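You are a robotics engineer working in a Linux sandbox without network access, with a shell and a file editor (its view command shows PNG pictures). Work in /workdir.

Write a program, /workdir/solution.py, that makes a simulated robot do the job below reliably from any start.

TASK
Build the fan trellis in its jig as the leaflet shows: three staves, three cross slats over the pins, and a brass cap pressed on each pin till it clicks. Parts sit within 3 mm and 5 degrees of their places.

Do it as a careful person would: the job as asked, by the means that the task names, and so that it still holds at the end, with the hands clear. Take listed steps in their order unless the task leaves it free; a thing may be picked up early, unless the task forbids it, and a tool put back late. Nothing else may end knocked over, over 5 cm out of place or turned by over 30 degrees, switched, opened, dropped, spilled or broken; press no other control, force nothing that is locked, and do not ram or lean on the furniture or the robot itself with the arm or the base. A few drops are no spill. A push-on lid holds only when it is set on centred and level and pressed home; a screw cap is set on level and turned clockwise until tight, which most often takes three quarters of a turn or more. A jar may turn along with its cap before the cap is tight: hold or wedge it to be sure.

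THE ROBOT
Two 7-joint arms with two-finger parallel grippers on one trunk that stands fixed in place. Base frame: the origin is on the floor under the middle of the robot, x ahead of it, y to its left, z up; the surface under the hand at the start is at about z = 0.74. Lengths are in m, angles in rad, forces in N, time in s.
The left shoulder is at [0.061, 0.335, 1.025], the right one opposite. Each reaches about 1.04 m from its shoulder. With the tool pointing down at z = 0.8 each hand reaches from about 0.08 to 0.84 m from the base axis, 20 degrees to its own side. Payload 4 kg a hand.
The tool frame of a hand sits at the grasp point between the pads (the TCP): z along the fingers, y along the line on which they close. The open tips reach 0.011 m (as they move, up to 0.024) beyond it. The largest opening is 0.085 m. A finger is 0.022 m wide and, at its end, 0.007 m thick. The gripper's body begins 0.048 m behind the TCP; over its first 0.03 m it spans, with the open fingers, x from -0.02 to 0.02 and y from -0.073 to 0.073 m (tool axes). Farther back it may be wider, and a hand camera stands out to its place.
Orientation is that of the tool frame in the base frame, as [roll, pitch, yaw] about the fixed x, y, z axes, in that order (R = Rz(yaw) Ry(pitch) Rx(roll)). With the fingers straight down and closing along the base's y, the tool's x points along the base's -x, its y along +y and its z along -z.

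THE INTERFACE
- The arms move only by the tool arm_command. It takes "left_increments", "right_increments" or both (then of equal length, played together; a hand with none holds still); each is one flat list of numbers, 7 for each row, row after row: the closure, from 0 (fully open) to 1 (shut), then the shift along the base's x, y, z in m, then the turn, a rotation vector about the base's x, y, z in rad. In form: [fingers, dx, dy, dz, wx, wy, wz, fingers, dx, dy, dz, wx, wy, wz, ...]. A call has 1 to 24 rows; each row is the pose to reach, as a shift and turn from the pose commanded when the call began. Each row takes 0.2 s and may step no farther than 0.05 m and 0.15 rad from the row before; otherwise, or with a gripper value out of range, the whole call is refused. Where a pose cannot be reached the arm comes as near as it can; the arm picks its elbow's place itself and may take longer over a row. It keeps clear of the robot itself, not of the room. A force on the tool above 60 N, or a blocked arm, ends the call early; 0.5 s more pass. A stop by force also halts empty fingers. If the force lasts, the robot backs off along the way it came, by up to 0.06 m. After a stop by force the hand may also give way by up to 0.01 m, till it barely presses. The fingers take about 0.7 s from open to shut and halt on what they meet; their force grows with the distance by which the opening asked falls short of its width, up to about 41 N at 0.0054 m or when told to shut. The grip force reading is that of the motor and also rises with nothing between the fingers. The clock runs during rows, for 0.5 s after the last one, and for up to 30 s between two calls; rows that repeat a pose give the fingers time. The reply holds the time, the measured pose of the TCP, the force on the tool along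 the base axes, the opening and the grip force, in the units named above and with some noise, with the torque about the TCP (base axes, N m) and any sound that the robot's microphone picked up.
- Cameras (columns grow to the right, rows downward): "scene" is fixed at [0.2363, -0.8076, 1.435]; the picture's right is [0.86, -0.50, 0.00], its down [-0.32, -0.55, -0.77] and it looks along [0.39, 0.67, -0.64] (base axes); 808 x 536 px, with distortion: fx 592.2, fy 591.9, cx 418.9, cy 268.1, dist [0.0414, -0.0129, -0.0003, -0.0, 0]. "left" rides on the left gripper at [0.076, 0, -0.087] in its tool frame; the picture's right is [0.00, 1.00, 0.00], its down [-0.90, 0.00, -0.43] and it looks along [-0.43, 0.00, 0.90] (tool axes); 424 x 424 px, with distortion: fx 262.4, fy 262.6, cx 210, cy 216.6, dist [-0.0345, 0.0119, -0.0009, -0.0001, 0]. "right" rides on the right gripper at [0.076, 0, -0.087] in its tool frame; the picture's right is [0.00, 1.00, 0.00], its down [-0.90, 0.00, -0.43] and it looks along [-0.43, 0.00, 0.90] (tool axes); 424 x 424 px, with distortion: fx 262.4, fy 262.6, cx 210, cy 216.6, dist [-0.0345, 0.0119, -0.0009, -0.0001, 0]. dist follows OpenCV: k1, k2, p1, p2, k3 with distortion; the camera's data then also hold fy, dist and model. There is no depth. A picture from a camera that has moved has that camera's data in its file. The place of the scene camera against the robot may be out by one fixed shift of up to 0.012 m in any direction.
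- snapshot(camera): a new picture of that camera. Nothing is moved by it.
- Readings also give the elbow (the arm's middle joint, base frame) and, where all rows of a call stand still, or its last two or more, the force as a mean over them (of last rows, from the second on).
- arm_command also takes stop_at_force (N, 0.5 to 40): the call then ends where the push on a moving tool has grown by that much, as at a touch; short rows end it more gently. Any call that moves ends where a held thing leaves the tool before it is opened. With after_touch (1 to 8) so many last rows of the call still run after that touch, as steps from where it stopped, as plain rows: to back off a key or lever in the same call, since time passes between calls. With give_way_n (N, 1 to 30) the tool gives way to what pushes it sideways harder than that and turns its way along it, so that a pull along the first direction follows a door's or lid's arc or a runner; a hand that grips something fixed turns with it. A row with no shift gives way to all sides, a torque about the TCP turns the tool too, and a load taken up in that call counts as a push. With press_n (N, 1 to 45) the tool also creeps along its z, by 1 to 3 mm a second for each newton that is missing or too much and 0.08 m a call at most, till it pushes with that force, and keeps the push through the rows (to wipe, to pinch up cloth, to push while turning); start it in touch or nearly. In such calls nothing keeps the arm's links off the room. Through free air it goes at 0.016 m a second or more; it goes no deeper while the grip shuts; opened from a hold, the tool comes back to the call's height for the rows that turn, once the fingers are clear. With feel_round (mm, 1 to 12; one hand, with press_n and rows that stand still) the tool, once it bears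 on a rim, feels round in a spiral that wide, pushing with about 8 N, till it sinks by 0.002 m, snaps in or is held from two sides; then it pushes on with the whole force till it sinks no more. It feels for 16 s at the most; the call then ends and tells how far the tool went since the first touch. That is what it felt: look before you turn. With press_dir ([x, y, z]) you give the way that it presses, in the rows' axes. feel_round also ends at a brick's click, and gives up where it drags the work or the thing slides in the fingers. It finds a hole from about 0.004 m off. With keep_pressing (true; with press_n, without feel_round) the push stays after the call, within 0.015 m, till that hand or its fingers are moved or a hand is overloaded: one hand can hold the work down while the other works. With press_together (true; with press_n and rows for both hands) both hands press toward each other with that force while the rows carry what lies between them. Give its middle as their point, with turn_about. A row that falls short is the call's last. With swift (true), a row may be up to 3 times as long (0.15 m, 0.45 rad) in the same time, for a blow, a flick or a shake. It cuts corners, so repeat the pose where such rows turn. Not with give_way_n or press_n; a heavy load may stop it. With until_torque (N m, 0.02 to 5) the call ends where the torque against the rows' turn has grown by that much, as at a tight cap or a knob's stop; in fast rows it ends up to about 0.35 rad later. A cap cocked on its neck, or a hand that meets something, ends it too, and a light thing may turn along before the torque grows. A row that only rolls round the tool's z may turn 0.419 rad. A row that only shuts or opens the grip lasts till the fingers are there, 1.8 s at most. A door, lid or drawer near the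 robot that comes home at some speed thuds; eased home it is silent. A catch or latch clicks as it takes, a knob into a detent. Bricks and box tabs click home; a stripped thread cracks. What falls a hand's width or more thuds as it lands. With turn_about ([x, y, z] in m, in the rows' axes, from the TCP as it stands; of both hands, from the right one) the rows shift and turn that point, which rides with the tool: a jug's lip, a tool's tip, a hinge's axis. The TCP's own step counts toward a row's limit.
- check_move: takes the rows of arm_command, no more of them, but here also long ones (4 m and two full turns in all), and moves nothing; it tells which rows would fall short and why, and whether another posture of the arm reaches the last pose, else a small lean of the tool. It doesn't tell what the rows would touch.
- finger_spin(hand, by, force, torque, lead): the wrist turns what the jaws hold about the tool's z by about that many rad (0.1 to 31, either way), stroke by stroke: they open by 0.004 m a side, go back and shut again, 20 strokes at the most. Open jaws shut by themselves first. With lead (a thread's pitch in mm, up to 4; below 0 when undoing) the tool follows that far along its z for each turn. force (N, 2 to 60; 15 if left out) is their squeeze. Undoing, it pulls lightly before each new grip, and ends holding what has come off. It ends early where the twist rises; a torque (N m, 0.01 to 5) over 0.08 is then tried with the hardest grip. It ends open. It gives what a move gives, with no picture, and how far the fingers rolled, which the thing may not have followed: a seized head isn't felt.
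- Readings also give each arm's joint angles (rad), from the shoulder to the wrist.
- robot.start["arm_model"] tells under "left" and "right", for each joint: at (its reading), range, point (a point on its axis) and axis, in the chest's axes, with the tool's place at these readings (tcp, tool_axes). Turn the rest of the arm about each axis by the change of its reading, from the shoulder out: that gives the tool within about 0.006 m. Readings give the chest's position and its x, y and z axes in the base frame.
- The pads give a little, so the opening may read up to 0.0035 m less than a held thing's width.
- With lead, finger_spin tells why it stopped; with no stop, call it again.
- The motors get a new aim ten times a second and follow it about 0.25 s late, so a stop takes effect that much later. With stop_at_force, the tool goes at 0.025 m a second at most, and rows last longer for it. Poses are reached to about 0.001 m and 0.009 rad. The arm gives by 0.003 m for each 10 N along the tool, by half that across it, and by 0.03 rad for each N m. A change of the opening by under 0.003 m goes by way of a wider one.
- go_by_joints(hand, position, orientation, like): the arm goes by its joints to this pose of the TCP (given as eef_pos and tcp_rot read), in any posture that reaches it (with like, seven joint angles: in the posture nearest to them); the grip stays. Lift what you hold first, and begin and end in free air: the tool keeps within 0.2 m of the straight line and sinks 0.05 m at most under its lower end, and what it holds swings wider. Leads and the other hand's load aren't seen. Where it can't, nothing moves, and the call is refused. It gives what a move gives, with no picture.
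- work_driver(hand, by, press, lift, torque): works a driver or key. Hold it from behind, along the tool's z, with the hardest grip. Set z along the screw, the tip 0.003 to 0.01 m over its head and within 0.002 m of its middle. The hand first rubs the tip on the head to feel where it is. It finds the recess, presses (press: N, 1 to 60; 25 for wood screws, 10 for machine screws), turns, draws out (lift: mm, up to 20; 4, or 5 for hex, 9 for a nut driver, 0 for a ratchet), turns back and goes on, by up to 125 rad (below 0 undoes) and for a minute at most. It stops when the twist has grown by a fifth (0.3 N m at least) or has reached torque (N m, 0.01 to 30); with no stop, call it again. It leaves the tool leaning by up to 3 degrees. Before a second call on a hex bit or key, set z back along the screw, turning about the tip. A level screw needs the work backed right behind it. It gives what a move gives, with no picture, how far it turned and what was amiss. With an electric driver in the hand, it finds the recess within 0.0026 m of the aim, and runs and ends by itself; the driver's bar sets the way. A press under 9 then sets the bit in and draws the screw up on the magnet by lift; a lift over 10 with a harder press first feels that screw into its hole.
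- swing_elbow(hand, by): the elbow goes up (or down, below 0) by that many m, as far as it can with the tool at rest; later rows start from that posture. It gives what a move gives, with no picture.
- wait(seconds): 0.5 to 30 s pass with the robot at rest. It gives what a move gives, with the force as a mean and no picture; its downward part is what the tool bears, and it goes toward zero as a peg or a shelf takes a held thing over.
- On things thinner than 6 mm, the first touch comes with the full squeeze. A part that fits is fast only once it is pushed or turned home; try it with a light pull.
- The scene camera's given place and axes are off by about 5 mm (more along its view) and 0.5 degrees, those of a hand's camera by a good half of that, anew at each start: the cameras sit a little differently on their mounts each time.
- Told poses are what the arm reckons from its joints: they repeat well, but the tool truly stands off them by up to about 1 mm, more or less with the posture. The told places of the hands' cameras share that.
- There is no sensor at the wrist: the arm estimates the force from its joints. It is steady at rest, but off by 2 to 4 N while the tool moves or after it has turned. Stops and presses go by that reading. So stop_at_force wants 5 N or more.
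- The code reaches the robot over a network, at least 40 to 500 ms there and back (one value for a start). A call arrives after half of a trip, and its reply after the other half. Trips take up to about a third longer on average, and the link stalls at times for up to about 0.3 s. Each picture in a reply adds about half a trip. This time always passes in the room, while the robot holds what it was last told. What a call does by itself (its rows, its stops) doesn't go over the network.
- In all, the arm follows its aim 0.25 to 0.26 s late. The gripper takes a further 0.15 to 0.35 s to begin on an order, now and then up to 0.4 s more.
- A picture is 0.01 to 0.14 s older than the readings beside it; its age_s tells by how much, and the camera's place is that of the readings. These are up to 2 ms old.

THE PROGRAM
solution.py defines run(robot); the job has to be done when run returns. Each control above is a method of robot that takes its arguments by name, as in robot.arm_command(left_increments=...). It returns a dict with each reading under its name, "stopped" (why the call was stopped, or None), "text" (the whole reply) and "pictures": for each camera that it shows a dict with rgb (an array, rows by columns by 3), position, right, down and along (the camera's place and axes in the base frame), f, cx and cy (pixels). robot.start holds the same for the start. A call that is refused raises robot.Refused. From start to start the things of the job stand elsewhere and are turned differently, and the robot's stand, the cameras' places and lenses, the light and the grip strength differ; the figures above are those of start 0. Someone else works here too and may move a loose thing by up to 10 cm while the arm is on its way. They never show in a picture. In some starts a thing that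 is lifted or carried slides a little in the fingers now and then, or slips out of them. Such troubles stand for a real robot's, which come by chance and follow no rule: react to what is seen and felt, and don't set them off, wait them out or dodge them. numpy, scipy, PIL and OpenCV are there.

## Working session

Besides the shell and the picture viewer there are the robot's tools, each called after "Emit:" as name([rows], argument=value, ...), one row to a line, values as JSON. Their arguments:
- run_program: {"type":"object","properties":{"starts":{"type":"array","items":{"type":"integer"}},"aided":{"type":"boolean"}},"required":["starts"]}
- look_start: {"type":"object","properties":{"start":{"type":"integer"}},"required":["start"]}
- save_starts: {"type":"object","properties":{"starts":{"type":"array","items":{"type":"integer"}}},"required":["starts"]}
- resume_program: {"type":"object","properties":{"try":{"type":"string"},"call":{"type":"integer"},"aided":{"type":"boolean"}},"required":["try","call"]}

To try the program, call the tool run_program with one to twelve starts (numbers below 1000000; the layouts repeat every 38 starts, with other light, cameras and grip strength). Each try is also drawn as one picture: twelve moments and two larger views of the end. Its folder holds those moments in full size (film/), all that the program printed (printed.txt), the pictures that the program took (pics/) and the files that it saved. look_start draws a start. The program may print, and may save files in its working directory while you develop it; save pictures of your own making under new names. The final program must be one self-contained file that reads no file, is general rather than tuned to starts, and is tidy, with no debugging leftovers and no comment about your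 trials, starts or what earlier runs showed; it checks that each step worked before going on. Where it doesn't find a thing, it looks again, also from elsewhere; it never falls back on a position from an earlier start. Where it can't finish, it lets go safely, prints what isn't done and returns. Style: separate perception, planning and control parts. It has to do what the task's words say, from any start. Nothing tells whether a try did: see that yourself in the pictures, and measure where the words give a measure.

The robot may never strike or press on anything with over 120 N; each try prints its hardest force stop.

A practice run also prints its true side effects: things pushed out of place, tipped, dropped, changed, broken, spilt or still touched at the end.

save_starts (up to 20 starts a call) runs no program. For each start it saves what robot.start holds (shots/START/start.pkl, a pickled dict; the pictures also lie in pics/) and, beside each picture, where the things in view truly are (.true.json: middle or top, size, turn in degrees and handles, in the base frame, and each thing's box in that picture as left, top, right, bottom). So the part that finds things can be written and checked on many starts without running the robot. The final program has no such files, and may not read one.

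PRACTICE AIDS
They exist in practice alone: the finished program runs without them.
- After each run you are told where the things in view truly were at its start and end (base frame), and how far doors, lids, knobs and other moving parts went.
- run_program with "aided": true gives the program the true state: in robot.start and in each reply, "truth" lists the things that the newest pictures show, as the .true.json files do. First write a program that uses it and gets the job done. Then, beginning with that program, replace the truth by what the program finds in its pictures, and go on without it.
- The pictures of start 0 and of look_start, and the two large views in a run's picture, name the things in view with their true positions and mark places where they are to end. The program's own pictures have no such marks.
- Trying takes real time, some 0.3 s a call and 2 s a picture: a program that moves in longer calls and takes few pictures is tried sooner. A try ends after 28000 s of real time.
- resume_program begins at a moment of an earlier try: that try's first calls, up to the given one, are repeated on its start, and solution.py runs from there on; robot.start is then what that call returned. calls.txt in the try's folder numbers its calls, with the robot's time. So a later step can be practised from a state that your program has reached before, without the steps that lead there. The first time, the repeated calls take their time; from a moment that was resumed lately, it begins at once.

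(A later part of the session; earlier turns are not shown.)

View /workdir/dev/a.png

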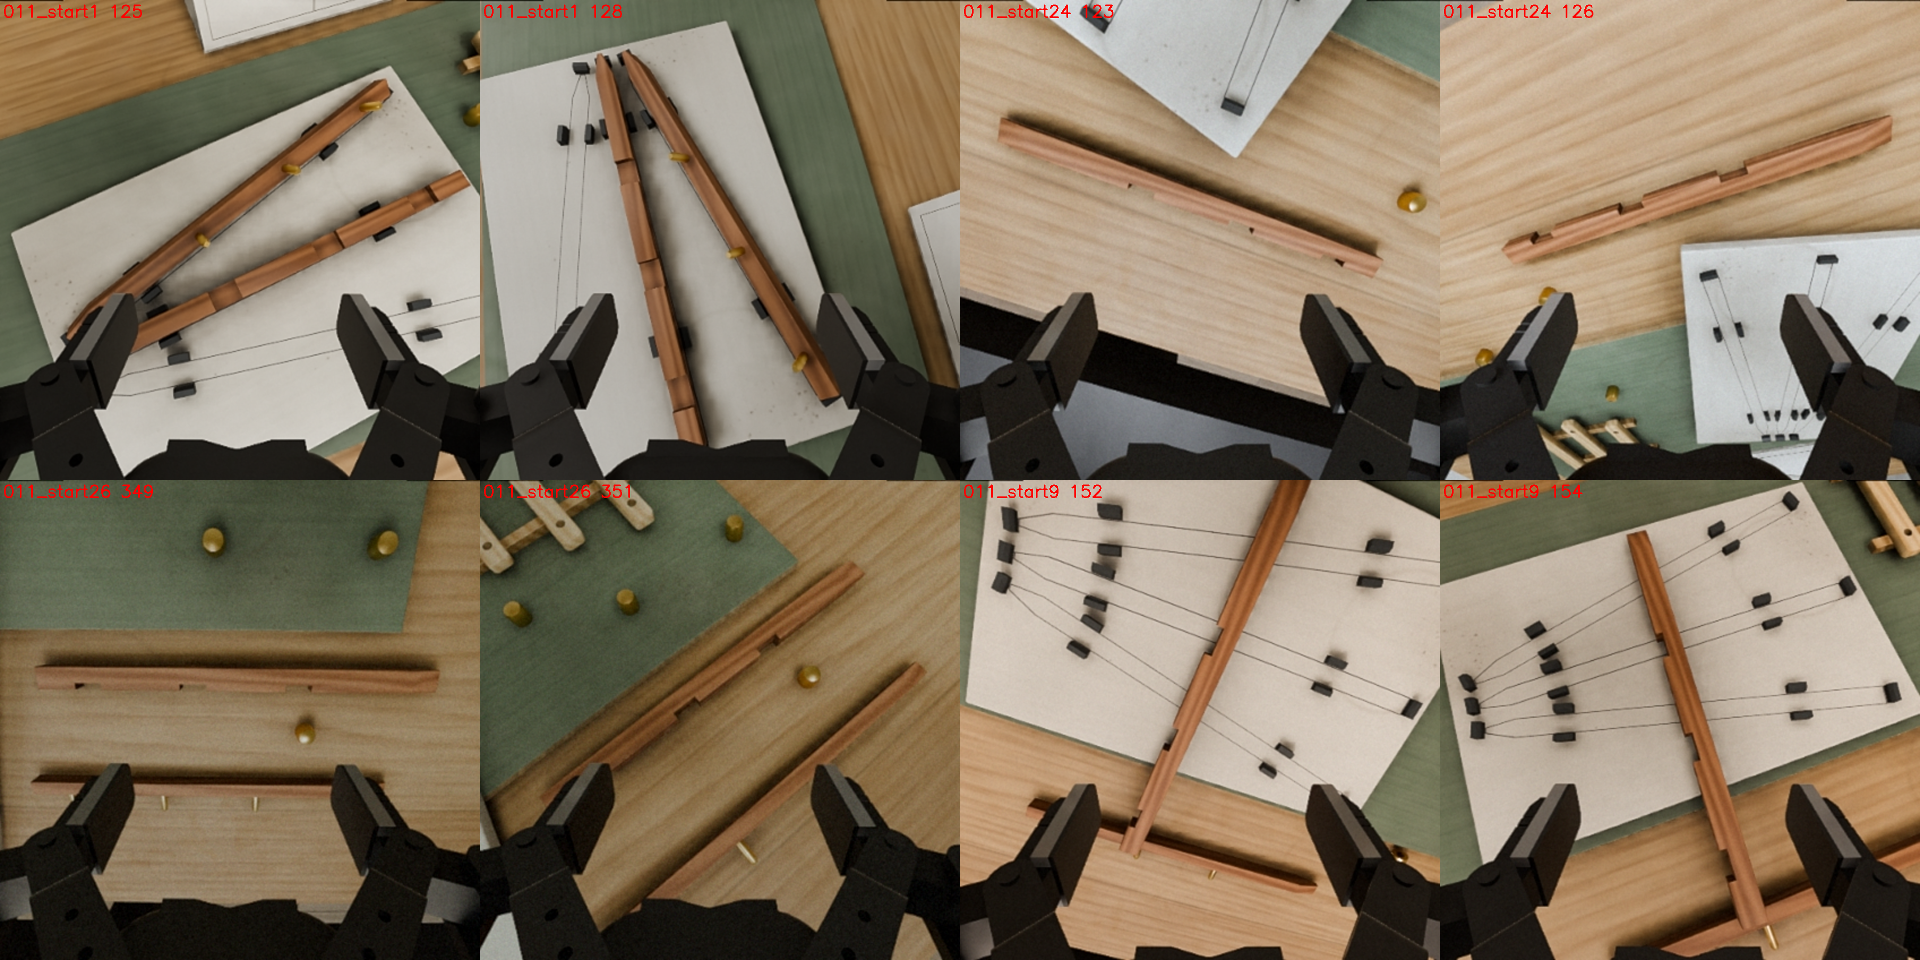

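```bash
cd /workdir; ls; ls dev; wc -l src/*; cat dev/mk.sh; cat src/10_head.py src/20_geometry.py
```

```text
__pycache__
dev
pics
runs
shots
solution.py
src
start0
__pycache__
a.png
b.png
base.py
base2.py
cal.pkl
cal6.pkl
cl.py
ed.py
exp1.py
lg
mk.sh
mont.py
ov.py
replay.py
show.py
t1.py
t10.py
t11.py
t12.py
t13.py
t14.py
t15.py
t16.py
t17.py
t18.py
t19.py
t2.py
t20.py
t21.py
t22.py
t23.py
t24.py
t25.py
t3.py
t4.py
t5.py
t6.py
t7.py
t8.py
t9.py
u.py
v.py
wrap.py
x_wood.py
    20 src/10_head.py
   319 src/20_geometry.py
   277 src/30_fit.py
   553 src/40_detect.py
   445 src/50_plan.py
   149 src/60_arm.py
   413 src/70_job.py
  2176 total
#!/bin/bash
# mk.sh clean | dev [drop chance,most drops] [extra.py]
cd /workdir
if [ "$1" = clean ]; then cat src/*.py | grep -v '^ *trace(' > solution.py; else
cat src/*.py $3 > solution.py; echo "
import sys;sys.path.insert(0,'/workdir/dev');import wrap as _w;_w.DROPS[:]=${2:-0,0};run=_w.wrap(run,globals())" >> solution.py; fi
python -m py_compile solution.py
"""Builds the fan trellis in its jig: notched stave, pinned staves, cross slats, brass caps.

GEOMETRY    poses, and the shapes of the kit's parts and of the gripper
PERCEPTION  finds the parts in the hand cameras' pictures and fits their poses to the edges seen
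PLANNING    arm kinematics, viewpoints, grasps and free spots
CONTROL     moves, guarded contacts, and the checked steps of the job

Lengths are in metres and angles in radians; shapes alone are written in millimetres.
"""
import itertools
from collections import Counter
from contextlib import suppress
from dataclasses import dataclass
from functools import lru_cache

import cv2
import numpy as np
from scipy.spatial import ConvexHull, cKDTree
from scipy.spatial.transform import Rotation

# ==================================================================================================
# GEOMETRY
# ==================================================================================================

MM = 1e-3
DEG = np.pi / 180
UP = np.array([0.0, 0.0, 1.0])


def rot(x=0.0, y=0.0, z=0.0):
    return cv2.Rodrigues(np.array([x, y, z], float))[0]


def rotvec(matrix):
    return Rotation.from_matrix(matrix).as_rotvec()


def frame(axes=np.eye(3), origin=(0.0, 0.0, 0.0)):
    pose = np.eye(4)
    pose[:3, :3], pose[:3, 3] = axes, origin
    return pose


def frame_of(axes, origin):
    """The pose with these three axes, which may be rounded."""
    return frame(Rotation.from_matrix(np.array(axes, float).T).as_matrix(), origin)


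def shift(x=0.0, y=0.0, z=0.0):
    return frame(origin=(x, y, z))


def turn(x=0.0, y=0.0, z=0.0):
    return frame(rot(x, y, z))


def inverse(pose):
    return frame(pose[:3, :3].T, -pose[:3, :3].T @ pose[:3, 3])


def carry(pose, points):
    return np.asarray(points) @ pose[:3, :3].T + pose[:3, 3]


def offset(start, end):
    """Shift and rotation vector that lead from one pose to another, in the first one's axes."""
    step = inverse(start) @ end
    return np.r_[step[:3, 3], rotvec(step[:3, :3])]


def nudged(pose, step):
    return pose @ frame(rot(*step[3:]), step[:3])


def heading_of(pose):
    return np.arctan2(pose[1, 0], pose[0, 0])


def norm(vectors):
    return np.sqrt(np.sum(np.square(vectors), axis=-1))


def unit(vectors):
    return vectors / np.maximum(norm(vectors), 1e-12)[..., None]


def swing(start, end):
    """Rotation vector of the shortest turn from one direction to another."""
    axis = np.cross(start, end)
    return unit(axis) * np.arctan2(norm(axis), start @ end)


def levelled(pose):
    """The pose rolled about its own x until its y is level."""
    across = unit(np.cross(UP, pose[:3, 0]))
    return frame_of([pose[:3, 0], across, np.cross(pose[:3, 0], across)], pose[:3, 3])


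def box(xs, ys, zs):
    return np.array(list(itertools.product(xs, ys, zs)), float) * MM


def steps(reach, step):
    return np.arange(-reach, reach + step / 2, step)


def prism(outline, zs):
    return np.array([(x, y, z) for z in zs for x, y in outline], float) * MM


def lathe(profile, x=0.0, sides=20):
    """Points of a round thing about an upright axis, from (radius, height) pairs."""
    angles = (np.arange(sides) + 0.5) * 2 * np.pi / sides
    return np.array([(x + r * np.cos(a), r * np.sin(a), z) for r, z in profile for a in angles]) * MM


def closed(line):
    return np.vstack([line, line[:1]])


def rectangle(x, y, z):
    return closed(prism([(x, y), (-x, y), (-x, -y), (x, -y)], (z,)))


class Solid:
    """A convex piece of a shape. One that is not `edged` hides things but is not looked for."""

    def __init__(self, points, material, edged=True):
        self.hull = ConvexHull(points)
        self.points, self.material, self.edged = points, material, edged
        self.planes = np.unique(self.hull.equations.round(6), axis=0)
        self.middle = (points.min(0) + points.max(0)) / 2
        self.radius = norm(points - self.middle).max()

    def creases(self):
        """Each edge's two ends and the normals of the two faces that meet there."""
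        normals = self.hull.equations[:, :3]
        for face, neighbours in enumerate(self.hull.neighbors):
            for corner, other in enumerate(neighbours):
                if other > face and normals[face] @ normals[other] < 0.9999:
                    ends = self.points[np.delete(self.hull.simplices[face], corner)]
                    yield ends[0], ends[1], normals[face], normals[other]

    def distance(self, points):
        """How far points lie outside the solid at least; negative inside."""
        return (points @ self.planes[:, :3].T + self.planes[:, 3]).max(-1)

    def entry(self, eye, rays):
        """How far each unit ray from the eye goes before it enters; infinite if it misses."""
        reach = np.full(len(rays), np.inf)
        centre = self.middle - eye
        near = np.flatnonzero(centre @ centre - (rays @ centre) ** 2 < self.radius ** 2)
        if len(near):
            slope = self.planes[:, :3] @ rays[near].T + 1e-15
            cross = -(self.planes[:, :3] @ eye + self.planes[:, 3])[:, None] / slope
            enter = np.where(slope < 0, cross, 0).max(0)
            leave = np.where(slope > 0, cross, np.inf).min(0)
            reach[near] = np.where(enter < leave, enter, np.inf)
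        return reach


class Shape:
    """Convex solids and flat rims (of holes, of a plate), with sample points along all edges."""

    def __init__(self, name, solids, rims=(), spacing=2 * MM):
        self.name, self.solids = name, solids
        edges = [(a, b, m, n, m + n, solid.material, index)
                 for index, solid in enumerate(solids) if solid.edged
                 for a, b, m, n in solid.creases()]
        edges += [(a, b, UP, -UP, np.cross(b - a, UP), material, -1)
                  for line, material in rims for a, b in zip(line, line[1:])]
        rows = []
        for a, b, m, n, outward, material, index in edges:
            length = norm(b - a)
            count = int(np.ceil(length / (spacing if length < 30 * MM else 2 * spacing)))
            points = a + np.outer((np.arange(count) + 0.5) / count, b - a)
            shared = np.r_[(b - a) / count, m, n, outward, material, index]
            rows.append(np.c_[points, np.tile(shared, (count, 1))])
        table = np.vstack(rows)
        self.samples, self.spans, self.faces_a, self.faces_b, self.outward = np.split(table[:, :15], 5, 1)
        self.materials, self.owners = table[:, 15].astype(int), table[:, 16].astype(int)
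        self.corners = np.vstack([solid.points for solid in solids])


class Body:
    """A shape at a pose: in the base frame, on another body, or in the tool frame of a hand."""

    def __init__(self, shape, local, parent=None, hand=None):
        self.shape, self.local, self.parent, self.hand = shape, local, parent, hand

    @property
    def pose(self):
        return self.parent.pose @ self.local if self.parent else self.local

    @property
    def place(self):
        return self.pose[:3, 3]


DARK, WHITE, GREEN, REDWOOD, PINE, BRASS, HOLLOW, CREASE = range(8)

TABLE_Z = 0.74
BOARD_Z = TABLE_Z + 9 * MM
JIG_Z = BOARD_Z + 12 * MM
FAN_ANGLE = 14 * DEG
PIN_XS = (-40, 40, 120)


def stave_slot(side):
    """Where the middle of a stave's bar lies in the jig; the jig's origin is on its top face."""
    return shift(-0.148, side * 0.02, 6 * MM) @ turn(z=side * FAN_ANGLE) @ shift(0.15)


def pin_place(side, row):
    return carry(stave_slot(side), (PIN_XS[row] * MM, 0, 0))[:2]


def make_jig():
    def block(length, inner):
        return np.vstack([box((-length / 2, length / 2), (inner, inner + 5.4), (-0.6, 3.7)),
                          box((-length / 2, length / 2), (inner + 2.3, inner + 5.4), (6.6,))])

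    blocks = [(shift(x * MM) @ turn(z=angle), block(13, 7.6)) for x in (-91.3, 81.3) for angle in (0, np.pi)]
    blocks += [(turn(z=np.pi / 2), block(11.2, 151.4)), (turn(z=-np.pi / 2), block(13, 151.4))]
    solids = [Solid(box((-170, 170), (-115, 115), (-12, 0)), WHITE, edged=False)]
    solids += [Solid(carry(stave_slot(side) @ shift(z=-6 * MM) @ pose, points), DARK)
               for side in (-1, 0, 1) for pose, points in blocks]
    return Shape("jig", solids, [(rectangle(169.8, 114.7, -1.5), WHITE)])


def stave_outline(end):
    return [(-150, -2), (-128, -7), (end, -7), (end, 7), (-128, 7), (-150, 2)]


def make_pin(x):
    return Solid(lathe([(2.6, 6), (2.6, 21.6), (1.4, 24)], x, 12), BRASS)


def make_pinned_stave():
    bar = Solid(prism(stave_outline(150), (-6, 6)), REDWOOD)
    return Shape("pinned stave", [bar] + [make_pin(x) for x in PIN_XS])


def make_notched_stave():
    cuts = [(x + 150) * np.cos(FAN_ANGLE) - 150 + side * 9.7 for x in PIN_XS for side in (-1, 1)] + [150]
    pieces = [prism(stave_outline(150), (-6, 6)), prism(stave_outline(cuts[0]), (5, 11))]
    pieces += [box(ends, (-7, 7), (5, 11)) for ends in zip(cuts[1::2], cuts[2::2])]
    rims = [(prism([(x, 6), (x, -6)], (11,)), CREASE) for x in cuts[:-1]]
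    return Shape("notched stave", [Solid(piece, REDWOOD) for piece in pieces], rims)


def make_slat(row):
    hole = pin_place(1, row)[1] / MM
    outline = [(sx * (hole + x), sy * y) for x, y in ((14.2, 9), (16.9, 7.9), (18, 5.2))
               for sx in (-1, 1) for sy in (-1, 1)]
    rims = [(closed(lathe([(4, z)], x, 16)), HOLLOW) for x in (-hole, hole) for z in (-4, 4)]
    name = ("short", "medium", "long")[row] + " slat"
    return Shape(name, [Solid(prism(outline, (-4, 4)), PINE)], rims)


def make_cap():
    profile = [(7.1, -7.5), (7.1, 4.5), (5, 6.2), (2.5, 7.2), (0.5, 7.5)]
    return Shape("cap", [Solid(lathe(profile), BRASS)], [(closed(lathe([(4, -7.5)])), HOLLOW)], 1.5 * MM)


def make_board():
    rails = [Solid(box((x - 5, x + 5), (-365, -205), (0, 8)), PINE) for x in (0, 85.3)]
    plate = Solid(box((-160, 160), (-420, 420), (-9, 0)), None, edged=False)
    return Shape("board", [plate] + rails, [(rectangle(159.5, 419.3, 0), GREEN)])


def make_backdrop():
    """The room behind the board that is left to the leaning leaflet and to what stands beside it."""
    slope = np.vstack([box((166, 500), (-700, 700), (-9,)), box((368, 500), (-700, 700), (275,))])
    corners = [box((200, 500), (side * 430, side * 700), (-9, 200)) for side in (-1, 1)]
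    return Shape("backdrop", [Solid(points, WHITE) for points in [slope] + corners], spacing=0.1)


JIG, BOARD, BACKDROP, CAP = make_jig(), make_board(), make_backdrop(), make_cap()
PINNED, NOTCHED = make_pinned_stave(), make_notched_stave()
STAVES = (NOTCHED, PINNED)
PIN = Shape("pin", [make_pin(0)], spacing=1 * MM)
SLATS = tuple(make_slat(row) for row in range(3))


@dataclass(frozen=True)
class Slot:
    """A place in the trellis: side -1, 0 or 1 of the fan, row 0, 1 or 2 from the staves' tips."""
    shape: Shape
    side: int = 0
    row: int = 0

    @property
    def local(self):
        if self.shape in STAVES:
            return stave_slot(self.side)
        if self.shape is CAP:
            return shift(*pin_place(self.side, self.row), 27.5 * MM)
        return shift(pin_place(1, self.row)[0], 0, 16 * MM) @ turn(z=np.pi / 2)

    def __str__(self):
        where = f" of the {SLATS[self.row].name}" if self.shape is CAP else ""
        return ("", "left ", "right ")[self.side] + self.shape.name + where


LEAFLET = ([Slot(NOTCHED)],
           [Slot(PINNED, side) for side in (1, -1)],
           [Slot(SLATS[row], 0, row) for row in range(3)],
           [Slot(CAP, side, row) for side in (1, -1) for row in range(3)])

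FULL_GAP = 0.085
CAMERA_MOUNT = frame(rot(y=-25.5 * DEG) @ rot(z=np.pi / 2), (0.0763, 0.0, -0.0872))


def tip_reach(gap):
    """How far the finger tips stand beyond the TCP; the fingers swing on links as they open."""
    return 0.024 - 0.0572 + np.sqrt(0.0572 ** 2 - (gap / 2 - 0.0055) ** 2)


@lru_cache(maxsize=None)
def make_gripper(gap):
    """The gripper in its tool frame: two pads with true edges, then roomy hulls for the rest."""
    y, tip = gap / 2 / MM, tip_reach(gap) / MM
    rounding = [(11, 37.5), (11, 5.5), (10.3, 2.7), (8.2, 0.6), (5.5, -0.1)]
    pad = np.vstack([box((-x, x), (y + 0.1, y + 6.4), (tip - z,)) for x, z in rounding])
    back = np.vstack([box((-7.5, 7.5), (y + 4, y + 12), (tip - 7,)),
                      box((-7.5, 7.5), (y + 4, y + 13), (tip - 40,))])
    knuckle = np.vstack([box((-12, 12), (y + 1, y + 15), (tip - 37,)),
                         box((-18, 18), (y, y + 15), (tip - 60,)),
                         box((-18, 18), (6, 21), (-82,))])
    link = np.vstack([box((-12, 12), (y + 10, y + 30), (tip - 44,)),
                      box((-12, 12), (y + 10, y + 46), (tip - 75, tip - 90))])
    sides = [[points * (1, sign, 1) for sign in (-1, 1)] for points in (pad, back, knuckle, link)]
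    solids = [Solid(points, DARK) for points in sides[0]]
    solids += [Solid(points, DARK, edged=False) for pair in sides[1:] for points in pair]
    palm = np.vstack([box((-15, 15), (-24, 24), (-52,)), box((-38, 38), (-30, 30), (-80,))])
    return Shape("gripper", solids + [Solid(palm, DARK, edged=False)])
```

```bash
cd /workdir; cat src/30_fit.py
```

```text
# ==================================================================================================
# PERCEPTION
# ==================================================================================================

RED, GOLD, LIGHT, GREY = range(4)

# How the four colour channels fall across the outline of each material, from inside to outside,
# and how much a change in either direction counts besides.
EDGE_FALL = np.array([[0, 0, -0.15, -0.25, 0, 0, 0, 0],
                      [0, -0.5, 0, 0.3, 0, 0, 0, 0],
                      [-1.6, 0, 0, 0, 0, 0, 0, 0],
                      [1.3, 0, 0, 0, 0.3, 0, 0.05, 0.2],
                      [0, 0.7, 0.3, 0, 1, 0, 0, 0],
                      [0, 0.35, 0, 0, 0, 0.05, 0, 0.2],
                      [0, 0, -0.15, -0.25, 0, 0, 0, 0],
                      [0, 0, 0, 0, 0, 0, 0.5, 0]], np.float32)
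FAINTEST_EDGE = 0.03


class Camera:
    """A hand camera: its seat in the tool frame, and how the table and the board look in it."""

    def __init__(self, hand):
        self.hand, self.local, self.references = hand, CAMERA_MOUNT, None


class View:
    """One picture of a hand camera, in colour channels that depend little on the light."""

    def __init__(self, picture, camera, gap, sag=0.0):
        self.camera, self.gap = camera, round(gap, 4)
        told = frame_of([picture["right"], picture["down"], picture["along"]], picture["position"])
        self.told = self.local = shift(z=-sag) @ told @ inverse(CAMERA_MOUNT)
        self.focal = np.array([picture["f"], picture.get("fy", picture["f"])])
        self.centre = np.array([picture["cx"], picture["cy"]])
        self.distortion = picture.get("dist", np.zeros(5))
        rgb = cv2.GaussianBlur(np.asarray(picture["rgb"], np.float32), (0, 0), 0.7)
        r, g, b = cv2.split(np.log(rgb + 12))
        self.colours = cv2.merge([r - g - 0.25 * (g - b), g - b, g, rgb.mean(2) / 128])
        self.size = np.array(r.shape[::-1])
        self._open_area = (None, None)

    @property
    def eye(self):
        return self.local @ self.camera.local

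    def pose_of(self, body):
        return self.local @ body.pose if body.hand else body.pose

    def pixels(self, points):
        """Pixels of points in the camera's frame."""
        flat = points[..., :2] / np.maximum(points[..., 2:], 1e-3)
        x, y = np.clip(flat[..., 0], -1.5, 1.5), np.clip(flat[..., 1], -1.5, 1.5)
        k1, k2, p1, p2, k3 = self.distortion
        r2 = np.minimum(x * x + y * y, 1.6)
        radial = 1 + r2 * (k1 + r2 * (k2 + r2 * k3))
        skew = np.stack([2 * p1 * x * y + p2 * (r2 + 2 * x * x), p1 * (r2 + 2 * y * y) + 2 * p2 * x * y], -1)
        return (flat * radial[..., None] + skew) * self.focal + self.centre

    def project(self, points):
        return self.pixels(carry(inverse(self.eye), points))

    def open_area(self):
        """Mask of the pixels that the gripper leaves free."""
        if self._open_area[0] is not self.camera.local:
            covered = np.zeros(self.size[::-1], np.uint8)
            for index, solid in enumerate(make_gripper(round(self.gap, 3)).solids):
                corners = self.pixels(carry(inverse(self.camera.local), solid.points))
                hull = cv2.convexHull(corners.round().astype(np.int32))
                cv2.fillConvexPoly(covered, hull, 1)
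                cv2.polylines(covered, [hull], True, 1, 2 if index < 2 else 6)
            self._open_area = (self.camera.local, covered == 0)
        return self._open_area[1]

    def inside(self, pixels):
        return np.all((pixels > 4) & (pixels < self.size - 5), axis=-1)

    def shows(self, pixels):
        index = np.clip(pixels, 0, self.size - 1).round().astype(int)
        return self.inside(pixels) & self.open_area()[index[..., 1], index[..., 0]]

    def sample(self, pixels):
        """Colours at a two-dimensional array of pixels."""
        return cv2.remap(self.colours, pixels.astype(np.float32), None, cv2.INTER_LINEAR,
                         borderMode=cv2.BORDER_REPLICATE)


class Outline:
    """The stretches of some bodies' outlines that one view should show."""

    def __init__(self, view, bodies, others):
        self.view, self.bodies = view, bodies
        to_camera = inverse(view.eye)
        columns = zip(*(self._edges(number, to_camera) for number in range(len(bodies))))
        body, local, point, side, span, material, solid, inner, foot = (np.concatenate(c) for c in columns)

        # An edge is of use if nothing hides either side and something else lies behind it.
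        depth = np.tile(norm(point), 2)
        margin = side * (1.6 * point[:, 2:] / view.focal[0])
        rays = unit(np.vstack([point + margin, point - margin]))
        outer = np.arange(len(rays)) < len(point)
        bodies_twice, solids_twice, materials_twice = (np.tile(a, 2) for a in (body, solid, material))
        hidden, alike, backed = np.zeros((3, len(rays)), bool)
        for number, other in enumerate(bodies + [b for b in others if b not in bodies]):
            back = inverse(to_camera @ view.pose_of(other))
            turned = rays @ back[:3, :3].T
            for index, piece in enumerate(other.shape.solids):
                entry = piece.entry(back[:3, 3], turned)
                entry[(bodies_twice == number) & (solids_twice == index)] = np.inf
                hidden |= entry < depth - 2.5 * MM
                alike |= (entry < np.inf) & (materials_twice == piece.material)
                backed |= (entry < np.inf) & (bodies_twice != number)
        # Against the wooden table, pine does not show, and of redwood only the upper edges do.
        on_table = ~backed[outer]
        faint = on_table & ((material == PINE) | (material == REDWOOD) & foot)
        keep = ~hidden[outer] & ~hidden[~outer] & np.where(inner, on_table, ~alike[outer] & ~faint)

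        self.body, self.local, self.material = body[keep], local[keep], np.where(inner, CREASE, material)[keep]
        pixel = view.pixels(point[keep])
        along = view.pixels(point[keep] + span[keep]) - pixel
        across = unit(along[:, ::-1] * (1, -1))
        outward = view.pixels(point[keep] + margin[keep]) - pixel
        self.normal = across * np.sign(np.sum(across * outward, 1))[:, None]
        self.length = np.minimum(norm(along), 4.0)
        self.edge = self.strength = None

    def _edges(self, number, to_camera):
        """A body's samples in the picture: on its silhouette, and on a stave's inner edges."""
        body = self.bodies[number]
        shape, pose = body.shape, to_camera @ self.view.pose_of(body)
        sight = shape.samples - inverse(pose)[:3, 3]
        facing_a, facing_b = (np.sum(sight * faces, 1) < 0 for faces in (shape.faces_a, shape.faces_b))
        inner = facing_a & facing_b & (shape.materials == REDWOOD)
        index = np.flatnonzero((facing_a != facing_b) | inner)
        pixel = self.view.pixels(carry(pose, shape.samples[index]))
        index = index[self.view.inside(pixel) if shape.name == "gripper" else self.view.shows(pixel)]
        side = unit(np.cross(shape.spans[index], sight[index]))
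        side *= np.sign(np.sum(side * shape.outward[index], 1))[:, None]
        foot = shape.outward[index] @ self.view.pose_of(body)[2, :3] < -0.5
        return (np.full(len(index), number), shape.samples[index], carry(pose, shape.samples[index]),
                side @ pose[:3, :3].T, shape.spans[index] @ pose[:3, :3].T,
                shape.materials[index], shape.owners[index], inner[index], foot)

    def points(self):
        poses = np.array([self.view.pose_of(body) for body in self.bodies])[self.body]
        return np.einsum("nij,nj->ni", poses[:, :3, :3], self.local) + poses[:, :3, 3]

    def _fall(self, change):
        return np.einsum("nkc,nc->nk", np.dstack([change, np.abs(change)]), EDGE_FALL[self.material])

    def contrast(self, shifts):
        """How well the picture bears the outline out, for each of some shifts of it."""
        pixels, normal = self.view.project(self.points()[:, None] + shifts), self.normal[:, None]
        fall = self._fall(self.view.sample(pixels - normal) - self.view.sample(pixels + normal))
        return self.length @ ((np.clip(fall / (4 * FAINTEST_EDGE), 0, 1) - 0.4) * self.view.shows(pixels))

    def search(self, reach):
        """Finds the picture's edge across each sample, at most `reach` pixels away."""
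        pixel = self.view.project(self.points())
        across = steps(reach + 2, 1)
        colours = self.view.sample(pixel[:, None] + across[:, None] * self.normal[:, None])
        fall = self._fall(colours[:, :-2] - colours[:, 2:])
        middle = fall[:, 1:-1]
        peaks = np.where((middle >= fall[:, :-2]) & (middle > fall[:, 2:]) & (middle > FAINTEST_EDGE), middle, 0)
        best = np.argmax(peaks * np.exp(-0.7 * (across[2:-2] / reach) ** 2), 1)
        rows = np.arange(len(best))
        before, at, after = (fall[rows, best + k] for k in range(3))
        fraction = np.clip((before - after) / np.minimum(2 * (before - 2 * at + after), -1e-9), -0.5, 0.5)
        self.edge = pixel + (across[2:-2][best] + fraction)[:, None] * self.normal
        self.strength = np.minimum(peaks[rows, best] / (3 * FAINTEST_EDGE), 1)

    def misfit(self):
        """Points, their pixel distance outside the edges found, and its gradient in space."""
        points, eye = self.points(), self.view.eye
        seen = carry(inverse(eye), points)
        miss = np.sum((self.view.pixels(seen) - self.edge) * self.normal, 1)
        sideways = self.normal * self.view.focal / seen[:, 2:]
        gradient = np.c_[sideways, -np.sum(sideways * seen[:, :2], 1) / seen[:, 2]]
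        return points, miss, gradient @ eye[:3, :3].T


@dataclass
class Match:
    """For each outline sample of a fit: whose it is, its length in pixels, how well it is borne out."""
    bodies: list
    body: np.ndarray
    material: np.ndarray
    newest: np.ndarray
    local: np.ndarray
    length: np.ndarray
    support: np.ndarray

    def of(self, body):
        return self.body == self.bodies.index(body)

    def seen(self, which=slice(None)):
        return self.length[which].sum()

    def share(self, which=slice(None)):
        return (self.length * self.support)[which].sum() / (self.seen(which) + 5)

    def evidence(self, which=slice(None), par=0.5):
        return (self.length * (self.support - par))[which].sum()


def slack(shifts, turns):
    """How far a pose may be off: mm along and degrees about its own axes."""
    return np.r_[np.broadcast_to(shifts, 3) * MM, np.broadcast_to(turns, 3) * DEG]


TOLD_POSE_SLACK = slack(0.25, 0.07)
BLOOM_SLACK = 0.4
EDGE_NOISE = 1.5


def fit(views, bodies, loose, others=(), reaches=(7, 4, 2, 2)):
    """Moves the `loose` bodies or cameras until the outlines of `bodies` lie on the views' edges.

    `loose` maps each to its expected pose and its slack. The told tool poses give a little too,
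    and each material may look a little wider or narrower than it is. `others` only hide things.
    """
    loose = {**loose, **{view: (view.told, TOLD_POSE_SLACK) for view in views}}
    column = {item: 6 * number for number, item in enumerate(loose)}
    count = 6 * len(loose)
    stiffness = np.concatenate([s for _, s in loose.values()] + [np.full(len(EDGE_FALL), BLOOM_SLACK)]) ** -2.0
    bloom = np.zeros(len(EDGE_FALL))

    def derivatives(outline, points, gradient):
        view, rows = outline.view, np.zeros((len(points), len(stiffness)))
        moment = np.cross(points, gradient)

        def add(item, pose, which, sign):
            if item in column and which.any():
                x, y, z = pose[:3, 3]
                about = moment[which] + gradient[which] @ np.array([[0, -z, y], [z, 0, -x], [-y, x, 0]])
                rows[which, column[item]:column[item] + 6] = sign * np.hstack(
                    [gradient[which] @ pose[:3, :3], about @ pose[:3, :3]])

        for number, body in enumerate(bodies):
            add(body, view.pose_of(body), outline.body == number, 1)
        for parent in {body.parent for body in bodies} - {None}:
            add(parent, view.pose_of(parent), np.array([b.parent is parent for b in bodies])[outline.body], 1)
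        add(view, view.local, np.array([not b.hand for b in bodies])[outline.body], -1)
        add(view.camera, view.eye, outline.body >= 0, -1)
        rows[np.arange(len(points)), count + outline.material] = 1
        return rows

    for reach in reaches:
        outlines = [o for o in (Outline(view, bodies, others) for view in views) if len(o.body)]
        for outline in outlines:
            outline.search(reach)
        for tolerance in (reach / 2, reach / 3):
            drift = np.concatenate([offset(expected, item.local) for item, (expected, _) in loose.items()] + [bloom])
            matrix, pull = np.diag(stiffness), stiffness * drift
            for outline in outlines:
                points, miss, gradient = outline.misfit()
                miss = miss + bloom[outline.material]
                weight = outline.length * outline.strength / (1 + (miss / tolerance) ** 2) / EDGE_NOISE ** 2
                rows = derivatives(outline, points, gradient)
                weighted = rows.T * (weight * (2 / reach) ** 2)
                matrix += weighted @ rows
                pull += weighted @ miss
            step = -np.linalg.solve(matrix, pull)
            bloom += step[count:]
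            for item, start in column.items():
                item.local = nudged(item.local, step[start:start + 6])

    tables = [(np.zeros(0, int), np.zeros(0, int), np.zeros(0, bool), np.zeros((0, 3)), np.zeros(0), np.zeros(0))]
    for o in outlines:
        miss = o.misfit()[1] + bloom[o.material]
        support = o.strength * np.exp(-(miss / 1.2) ** 2)
        tables.append((o.body, o.material, np.full(len(miss), o.view is views[-1]), o.local, o.length, support))
    for view in views:
        view.local = view.told
    return Match(bodies, *(np.concatenate(c) for c in zip(*tables)))
```

```bash
cd /workdir; sed -n 1,290p src/40_detect.py
```

```text
CAMERA_SLACK = slack((3, 3, 5), 0.3)


def calibrate(views, jig=None):
    """Finds a camera's true seat from the finger pads in its pictures, and from the jig if given."""
    camera = views[0].camera
    pads = Body(make_gripper(views[0].gap), np.eye(4), hand=camera.hand)
    if jig is None:
        loose = {camera: (CAMERA_MOUNT, CAMERA_SLACK * (1, 1, 1, 0.1, 0.1, 1))}
        return fit(views, [pads], loose, reaches=(24, 14, 8, 4, 2))
    loose = {camera: (CAMERA_MOUNT, CAMERA_SLACK), jig: (jig.local, slack(5, 2))}
    return fit(views, [pads, jig], loose, reaches=(5, 3, 2, 2))


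class TopView:
    """Several views laid out on the work surface: rows run along x, columns along y."""

    CORNER = np.array([0.16, -0.76])
    CELL = 2 * MM
    SIZE = (430, 760)

    def __init__(self, views):
        grid = np.dstack([*(np.indices(self.SIZE) * self.CELL + self.CORNER[:, None, None]),
                          np.full(self.SIZE, JIG_Z - 3 * MM)]).astype(np.float32)
        sums, weights = np.zeros((*self.SIZE, 4), np.float32), np.full(self.SIZE, 1e-9, np.float32)
        for camera in dict.fromkeys(view.camera for view in views):
            layers = []
            for view in (v for v in views if v.camera is camera):
                pixels = view.project(grid)
                steep = (view.eye[2, 3] - JIG_Z) / norm(grid - view.eye[:3, 3])
                layers.append((view.sample(pixels), view.shows(pixels) * steep ** 16))
            if camera.references is None:
                camera.references = self._references(np.vstack([c[weight > 0][::7] for c, weight in layers]))
            for colours, weight in layers:
                sums += self._classes(colours, *camera.references) * weight[..., None]
                weights += weight
        self.known = (weights > 1e-8).astype(np.float32)
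        self.green, self.white, self.dark, self.redwood = cv2.split(sums / weights[..., None])

    @staticmethod
    def _references(colours):
        """The colours of the table and of the green board in one camera."""
        low, high = np.percentile(colours[:, RED], (3, 75))
        level = (colours[:, RED] - low) / (high - low)
        return np.median(colours[level > 0.75], 0), np.median(colours[level < 0.25], 0)

    @staticmethod
    def _classes(colours, table, board):
        span = max(table[RED] - board[RED], 0.15)
        redness = (colours[..., RED] - board[RED]) / span
        blue = colours[..., LIGHT] - colours[..., GOLD]
        pale = np.clip((0.65 * min(board[GOLD], table[GOLD]) - colours[..., GOLD]) / 0.05 + 0.5, 0, 1)
        white = pale * np.clip((blue - table[LIGHT] + table[GOLD] + 0.15) / 0.2, 0, 1)
        green = np.clip((0.45 - redness) / 0.2, 0, 1) * (1 - white)
        disc = cv2.getStructuringElement(cv2.MORPH_ELLIPSE, (17, 17))
        dark = np.clip(cv2.morphologyEx(colours[..., LIGHT], cv2.MORPH_BLACKHAT, disc) - 0.3, 0, 1) * (redness < 0.9)
        ridge = cv2.morphologyEx(redness, cv2.MORPH_TOPHAT, disc)
        redwood = np.clip(np.minimum(redness - 1.1, ridge - 0.15) / 0.35, 0, 1)
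        lit = np.clip(colours[..., LIGHT] - table[LIGHT] + 1.6, 0.2, 1)
        return np.dstack([green, white, dark, redwood * lit])

    def best(self, layers, angles, coarse=1):
        """For each cell the best score of some templates over all angles, and the angle that has it.

        A layer is a map and its template: convex polygons, each with its total weight.
        """
        cell = self.CELL * coarse
        radius = int(max(norm(p[:, :2]).max() for _, template in layers for p, _ in template) / cell) + 2
        maps = [cv2.blur(image.astype(np.float32), (2 * coarse - 1,) * 2)[::coarse, ::coarse] for image, _ in layers]
        top, top_angle = np.full(maps[0].shape, -np.inf), np.zeros(maps[0].shape)
        for angle in angles:
            score = 0
            for image, (_, template) in zip(maps, layers):
                kernel = np.zeros((2 * radius + 1,) * 2, np.float32)
                for polygon, weight in template:
                    corners = (carry(turn(z=angle), polygon)[:, 1::-1] / cell + radius) * 16
                    patch = cv2.fillConvexPoly(np.zeros_like(kernel), cv2.convexHull(corners.astype(np.int32)), 1, shift=4)
                    kernel += patch * (weight / patch.sum())
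                score = score + cv2.filter2D(image, -1, kernel, borderType=cv2.BORDER_CONSTANT)
            top_angle[score > top] = angle
            top = np.maximum(top, score)
        return top, top_angle

    def peaks(self, layers, angles, coarse=1, apart=(0.1, 0.1)):
        """Yields the score and the pose at z = 0 of the best matches, the best first."""
        top, top_angle = self.best(layers, angles, coarse)
        places = np.dstack(np.indices(top.shape)) * self.CELL * coarse + self.CORNER
        while top.max() > 0:
            index = np.unravel_index(top.argmax(), top.shape)
            pose = shift(*places[index]) @ turn(z=top_angle[index])
            yield top[index], pose
            top[np.all(np.abs((places - places[index]) @ pose[:2, :2]) < apart, -1)] = 0


def showing(views, body, most=3):
    """The views that show most of a body, from nearest."""
    points = carry(body.pose, body.shape.samples[::7])
    worth = [view.shows(view.project(points)).mean() / norm(view.eye[:3, 3] - body.place) for view in views]
    return [views[i] for i in np.argsort(worth)[::-1][:most] if worth[i] > 0]


def refine(views, body, give, others=(), reaches=(7, 4, 2, 2)):
    return fit(views, [body], {body: (body.local, give)}, others, reaches)


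def shove(views, body, shifts, others):
    """Moves a body by the one of some shifts that the views bear out best; gives its contrast."""
    outlines = [o for o in (Outline(view, [body], others) for view in views) if len(o.body)]
    contrast = sum((o.contrast(shifts @ o.view.local[:3, :3].T if body.hand else shifts) for o in outlines), -norm(shifts))
    body.local = shift(*shifts[contrast.argmax()]) @ body.local
    return contrast.max()


def find_board(top, views):
    template = [(rectangle(160, 420, 0), 1.0)]
    for _, pose in itertools.islice(top.peaks([(top.green, template)], np.arange(-12, 13, 2) * DEG, 2), 1):
        board = Body(BOARD, pose @ shift(z=BOARD_Z))
        if refine(views, board, slack((10, 10, 0.1), (0.01, 0.01, 2)), reaches=(12, 6, 3)).share() > 0.25:
            return board
    return None


def find_jig(top, views, built=(), others=()):
    """The jig's pose, or None; `built` is what already lies in it."""
    plate = [(rectangle(170, 115, 0), 2.0), (rectangle(186, 131, 0), -1.4)]
    blocks = [(solid.points, 1 / 18) for solid in JIG.solids[1:]]
    layers = [(top.white - 0.3 * top.known, plate), (top.dark, blocks)]
    found = []
    for _, pose in itertools.islice(top.peaks(layers, np.arange(0, 360, 3) * DEG, 2), 3):
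        for way in (0, np.pi):
            jig = Body(JIG, pose @ shift(z=JIG_Z) @ turn(z=way))
            parts = [Body(part.shape, part.local, jig) for part in built] + list(others)
            match = refine(showing(views, jig, 4), jig, slack((10, 10, 1), (1, 1, 4)), parts, (12, 7, 4, 2, 2))
            found.append((min(match.share(match.material == DARK), match.share()), jig.local))
        share, pose = max(found, key=lambda f: f[0])
        if share > 0.45:
            return pose
    return None


def resting_z(points, below):
    """The height of the highest surface under each point, among the table and some bodies."""
    heights = np.full(len(points), TABLE_Z)
    sky = np.r_[points[:, :2].mean(0), 100.0]
    rays = unit(np.c_[points[:, :2], heights] - sky)
    for body in below:
        back = inverse(body.pose)
        for solid in body.shape.solids:
            heights = np.maximum(heights, sky[2] + rays[:, 2] * solid.entry(carry(back, sky), rays @ back[:3, :3].T))
    return heights


def laid(shape, place, heading, below):
    """A long part as it would come to rest over a place, slanting if need be."""
    along = np.linspace(-1, 1, 61) * shape.corners[:, 0].max()
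    under = resting_z(place + np.outer(along, rot(z=heading)[:, 0]), below)
    slopes = steps(0.3, 0.005)
    heights = (under - np.outer(slopes, along)).max(1) + np.abs(slopes) * MM - shape.corners[:, 2].min()
    return Body(shape, shift(*place[:2], heights.min()) @ turn(z=heading) @ turn(y=-slopes[heights.argmin()]))


def brassiness(views, body):
    """The evidence that a body's brass pieces look more golden than what is round them."""
    centres = [carry(body.pose, solid.middle) for solid in body.shape.solids if solid.material == BRASS]
    total = 0.0
    for view, centre in itertools.product(views, centres):
        pixels = view.project(np.vstack([centre, centre + lathe([(14, 0)], sides=12)]))
        gold = view.sample(pixels[None])[0, :, GOLD]
        total += view.shows(pixels[0]) * 25 * (np.clip((gold[0] - np.median(gold[1:])) / 0.25, 0, 1) - 0.4)
    return total


def telling(match, views):
    """How well a part is borne out, above all by what tells its kind and its way round."""
    body = match.bodies[0]
    ends = np.abs(match.local[:, 0]) > 125 * MM
    upper = match.local[:, 2] > 6.5 * MM
    marks = ends | upper & (np.abs(match.local[:, 1]) < 6.5 * MM) | (body.shape not in STAVES)
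    return match.evidence(marks) + 0.15 * match.evidence() + (brassiness(views, body) if body.shape is PINNED else 0)


def best_guess(views, guesses, shifts, give, others, reaches, finalists, worth=None):
    """The match and the body that the views bear out best, of several guesses at one thing."""
    ranked = sorted(guesses, key=lambda body: -shove(views, body, shifts, others))
    fitted = [(refine(views, body, give, others, reaches), body) for body in ranked[:finalists]]
    return max(fitted, key=lambda pair: worth(pair[0]) if worth else telling(pair[0], views))


def best_roll(views, match, body, give, others):
    """The match and the body, rolled off its face if the views bear that out clearly better."""
    guesses = [Body(body.shape, body.pose @ turn(x=side * roll * DEG)) for roll in (12, 24, 36) for side in (-1, 1)]
    shifts = box((0,), steps(2, 0.5), steps(4, 1)) @ levelled(body.pose)[:3, :3].T
    rolled = best_guess(views, guesses, shifts, give, others, (3, 2, 2), 3, Match.evidence)
    trace("roll?", match.share(), rolled[0].share(), rolled[1]) if rolled[0].share() > match.share() else 0
    return rolled if rolled[0].share() > match.share() + 0.03 else (match, body)


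def identify_stave(views, stave, others, reach):
    """The match and the stave that best explain a bar seen within `reach` mm along this one."""
    bar, give = Body(stave.shape, levelled(stave.pose)), slack((6, 4, 3), (0.4, 2, 2))
    shove(views, bar, box((0,), steps(10, 1), steps(6, 2) + 3) @ rot(z=heading_of(bar.pose)).T, others)
    match = refine(views, bar, give * (0.2, 1, 1, 0.1, 1, 1), others, (10, 7, 4, 2))
    if match.share() < 0.3:
        return match, bar
    guesses = [Body(shape, bar.pose @ turn(z=way) @ turn(x=roll * DEG))
               for shape, rolls in ((NOTCHED, (0, 90, -90, 180)), (PINNED, (0, 90, -90)))
               for roll in rolls for way in (0, np.pi)]
    return best_guess(views, guesses, np.outer(steps(reach, 1) * MM, bar.pose[:3, 0]), give, others, (5, 3, 2, 2), 5)


def identify_slat(views, slat, others):
    guesses = [Body(slat.shape, levelled(slat.pose) @ turn(x=roll * DEG)) for roll in (0, 45, -45, 90)]
    shifts = box(steps(6, 1.5), steps(6, 1.5), steps(8, 4))
    return best_guess(views, guesses, shifts, slack((4, 4, 3), (1, 3, 3)), others, (6, 3, 2, 2), 3)


def identify_cap(views, place, others):
    """The match and the cap, upright, lying or upside down, that best explain what is at a place."""
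    ball = Body(CAP, shift(*place))
    shove(views, ball, box(steps(12, 1), steps(12, 1), steps(10, 2)), others)
    found = []
    for tilt, count in ((0, 1), (90, 16), (150, 8), (180, 1)):
        guesses = [Body(CAP, ball.pose @ turn(z=2 * np.pi * k / count) @ turn(y=tilt * DEG)) for k in range(count)]
        found.append(best_guess(views, guesses, box(*[steps(3, 1)] * 3), slack(3, (4, 4, 0.01)), others, (3, 2, 2), 3))
    return max(found, key=lambda pair: pair[0].evidence() + 12 * (pair is found[0]))


def overlap(body, other):
    """Whether two parts claim much the same room, so that they cannot both be there."""
    axis = np.outer(np.linspace(-0.9, 0.9, 19), (body.shape.corners[:, 0].max(), 0, 0))
    inside = other.shape.solids[0].distance(carry(inverse(other.pose) @ body.pose, axis)) < 1 * MM
    return other.shape not in (JIG, BOARD) and inside.mean() > 0.2


def behind_board(place, known):
    return any(body.shape is BOARD and carry(inverse(body.pose), place)[0] > 0.155 for body in known)


def plainest(found, known, most):
    """The best borne out of some (evidence, body) pairs, each thing once."""
    chosen = []
    for _, body in sorted(found, key=lambda pair: -pair[0]):
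        if not any(overlap(body, other) for other in known + chosen):
            chosen.append(body)
    return chosen[:most]


def find_staves(top, views, known, most):
    bar = [(rectangle(150, 5, 0), 1.0)]
    bar += [(rectangle(150, 2, 0) + (0, side * 15 * MM, 0), -0.3) for side in (-1, 1)]
    bar += [(rectangle(8, 5, 0) + (side * 160 * MM, 0, 0), -0.05) for side in (-1, 1)]
    peaks = top.peaks([(top.redwood, bar)], np.arange(0, 180, 2) * DEG, apart=(0.2, 0.012))
    found = []
    for score, pose in itertools.islice(peaks, 10):
        staves = [body for body in known + [stave for _, stave in found] if body.shape in STAVES]
        taken = any(np.abs(carry(inverse(stave.pose) @ pose, box((-40, 40), (0,), (0,)) + (0, 0, stave.place[2]))[:, 1:]).max() < 8 * MM
                    for stave in staves)
        if score > 0.25 and len(found) <= most and not taken and not behind_board(pose[:3, 3], known):
            guess = laid(PINNED, pose[:3, 3], heading_of(pose), known)
            match, stave = identify_stave(showing(views, guess), guess, known, 50)
            trace("stave?", score, match.share(), telling(match, views), stave)
            if match.share() > 0.35 and score + match.share() > 0.95:
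                found.append((score + match.share() + telling(match, views) / 300, stave))
    return plainest(found, known, most)


def spots(view, image, diameter, least, heights):
    """Strengths and places of round bright spots of about this diameter, at the heights that a function gives."""
    sigma = 0.3 * diameter * view.focal[0] / (view.eye[2, 3] - JIG_Z)
    response = cv2.GaussianBlur(image, (0, 0), sigma) - cv2.GaussianBlur(image, (0, 0), 2.5 * sigma)
    rows, columns = np.nonzero((response > least) & (response >= cv2.dilate(response, np.ones((7, 7)))))
    pixels = np.c_[columns, rows].astype(float)
    keep = view.shows(pixels)
    if not keep.any():
        return []
    rays = np.c_[(pixels[keep] - view.centre) / view.focal, np.ones(keep.sum())]
    for _ in range(3):
        rays[:, :2] += (pixels[keep] - view.pixels(rays)) / view.focal
    rays, eye = rays @ view.eye[:3, :3].T, view.eye[:3, 3]
    places = eye + rays * ((JIG_Z - eye[2]) / np.minimum(rays[:, 2:], -0.1))
    places = eye + rays * ((heights(places) - eye[2])[:, None] / np.minimum(rays[:, 2:], -0.1))
    cells = (places[:, :2] - TopView.CORNER) / TopView.CELL
    within = np.all((cells > 0) & (cells < TopView.SIZE), 1)
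    return list(zip(response[rows, columns][keep][within], places[within]))


def distinct(found, apart):
    """The strongest of some spots (strength, place, ...), one for each cluster."""
    chosen = []
    for spot in sorted(found, key=lambda spot: -spot[0]):
```

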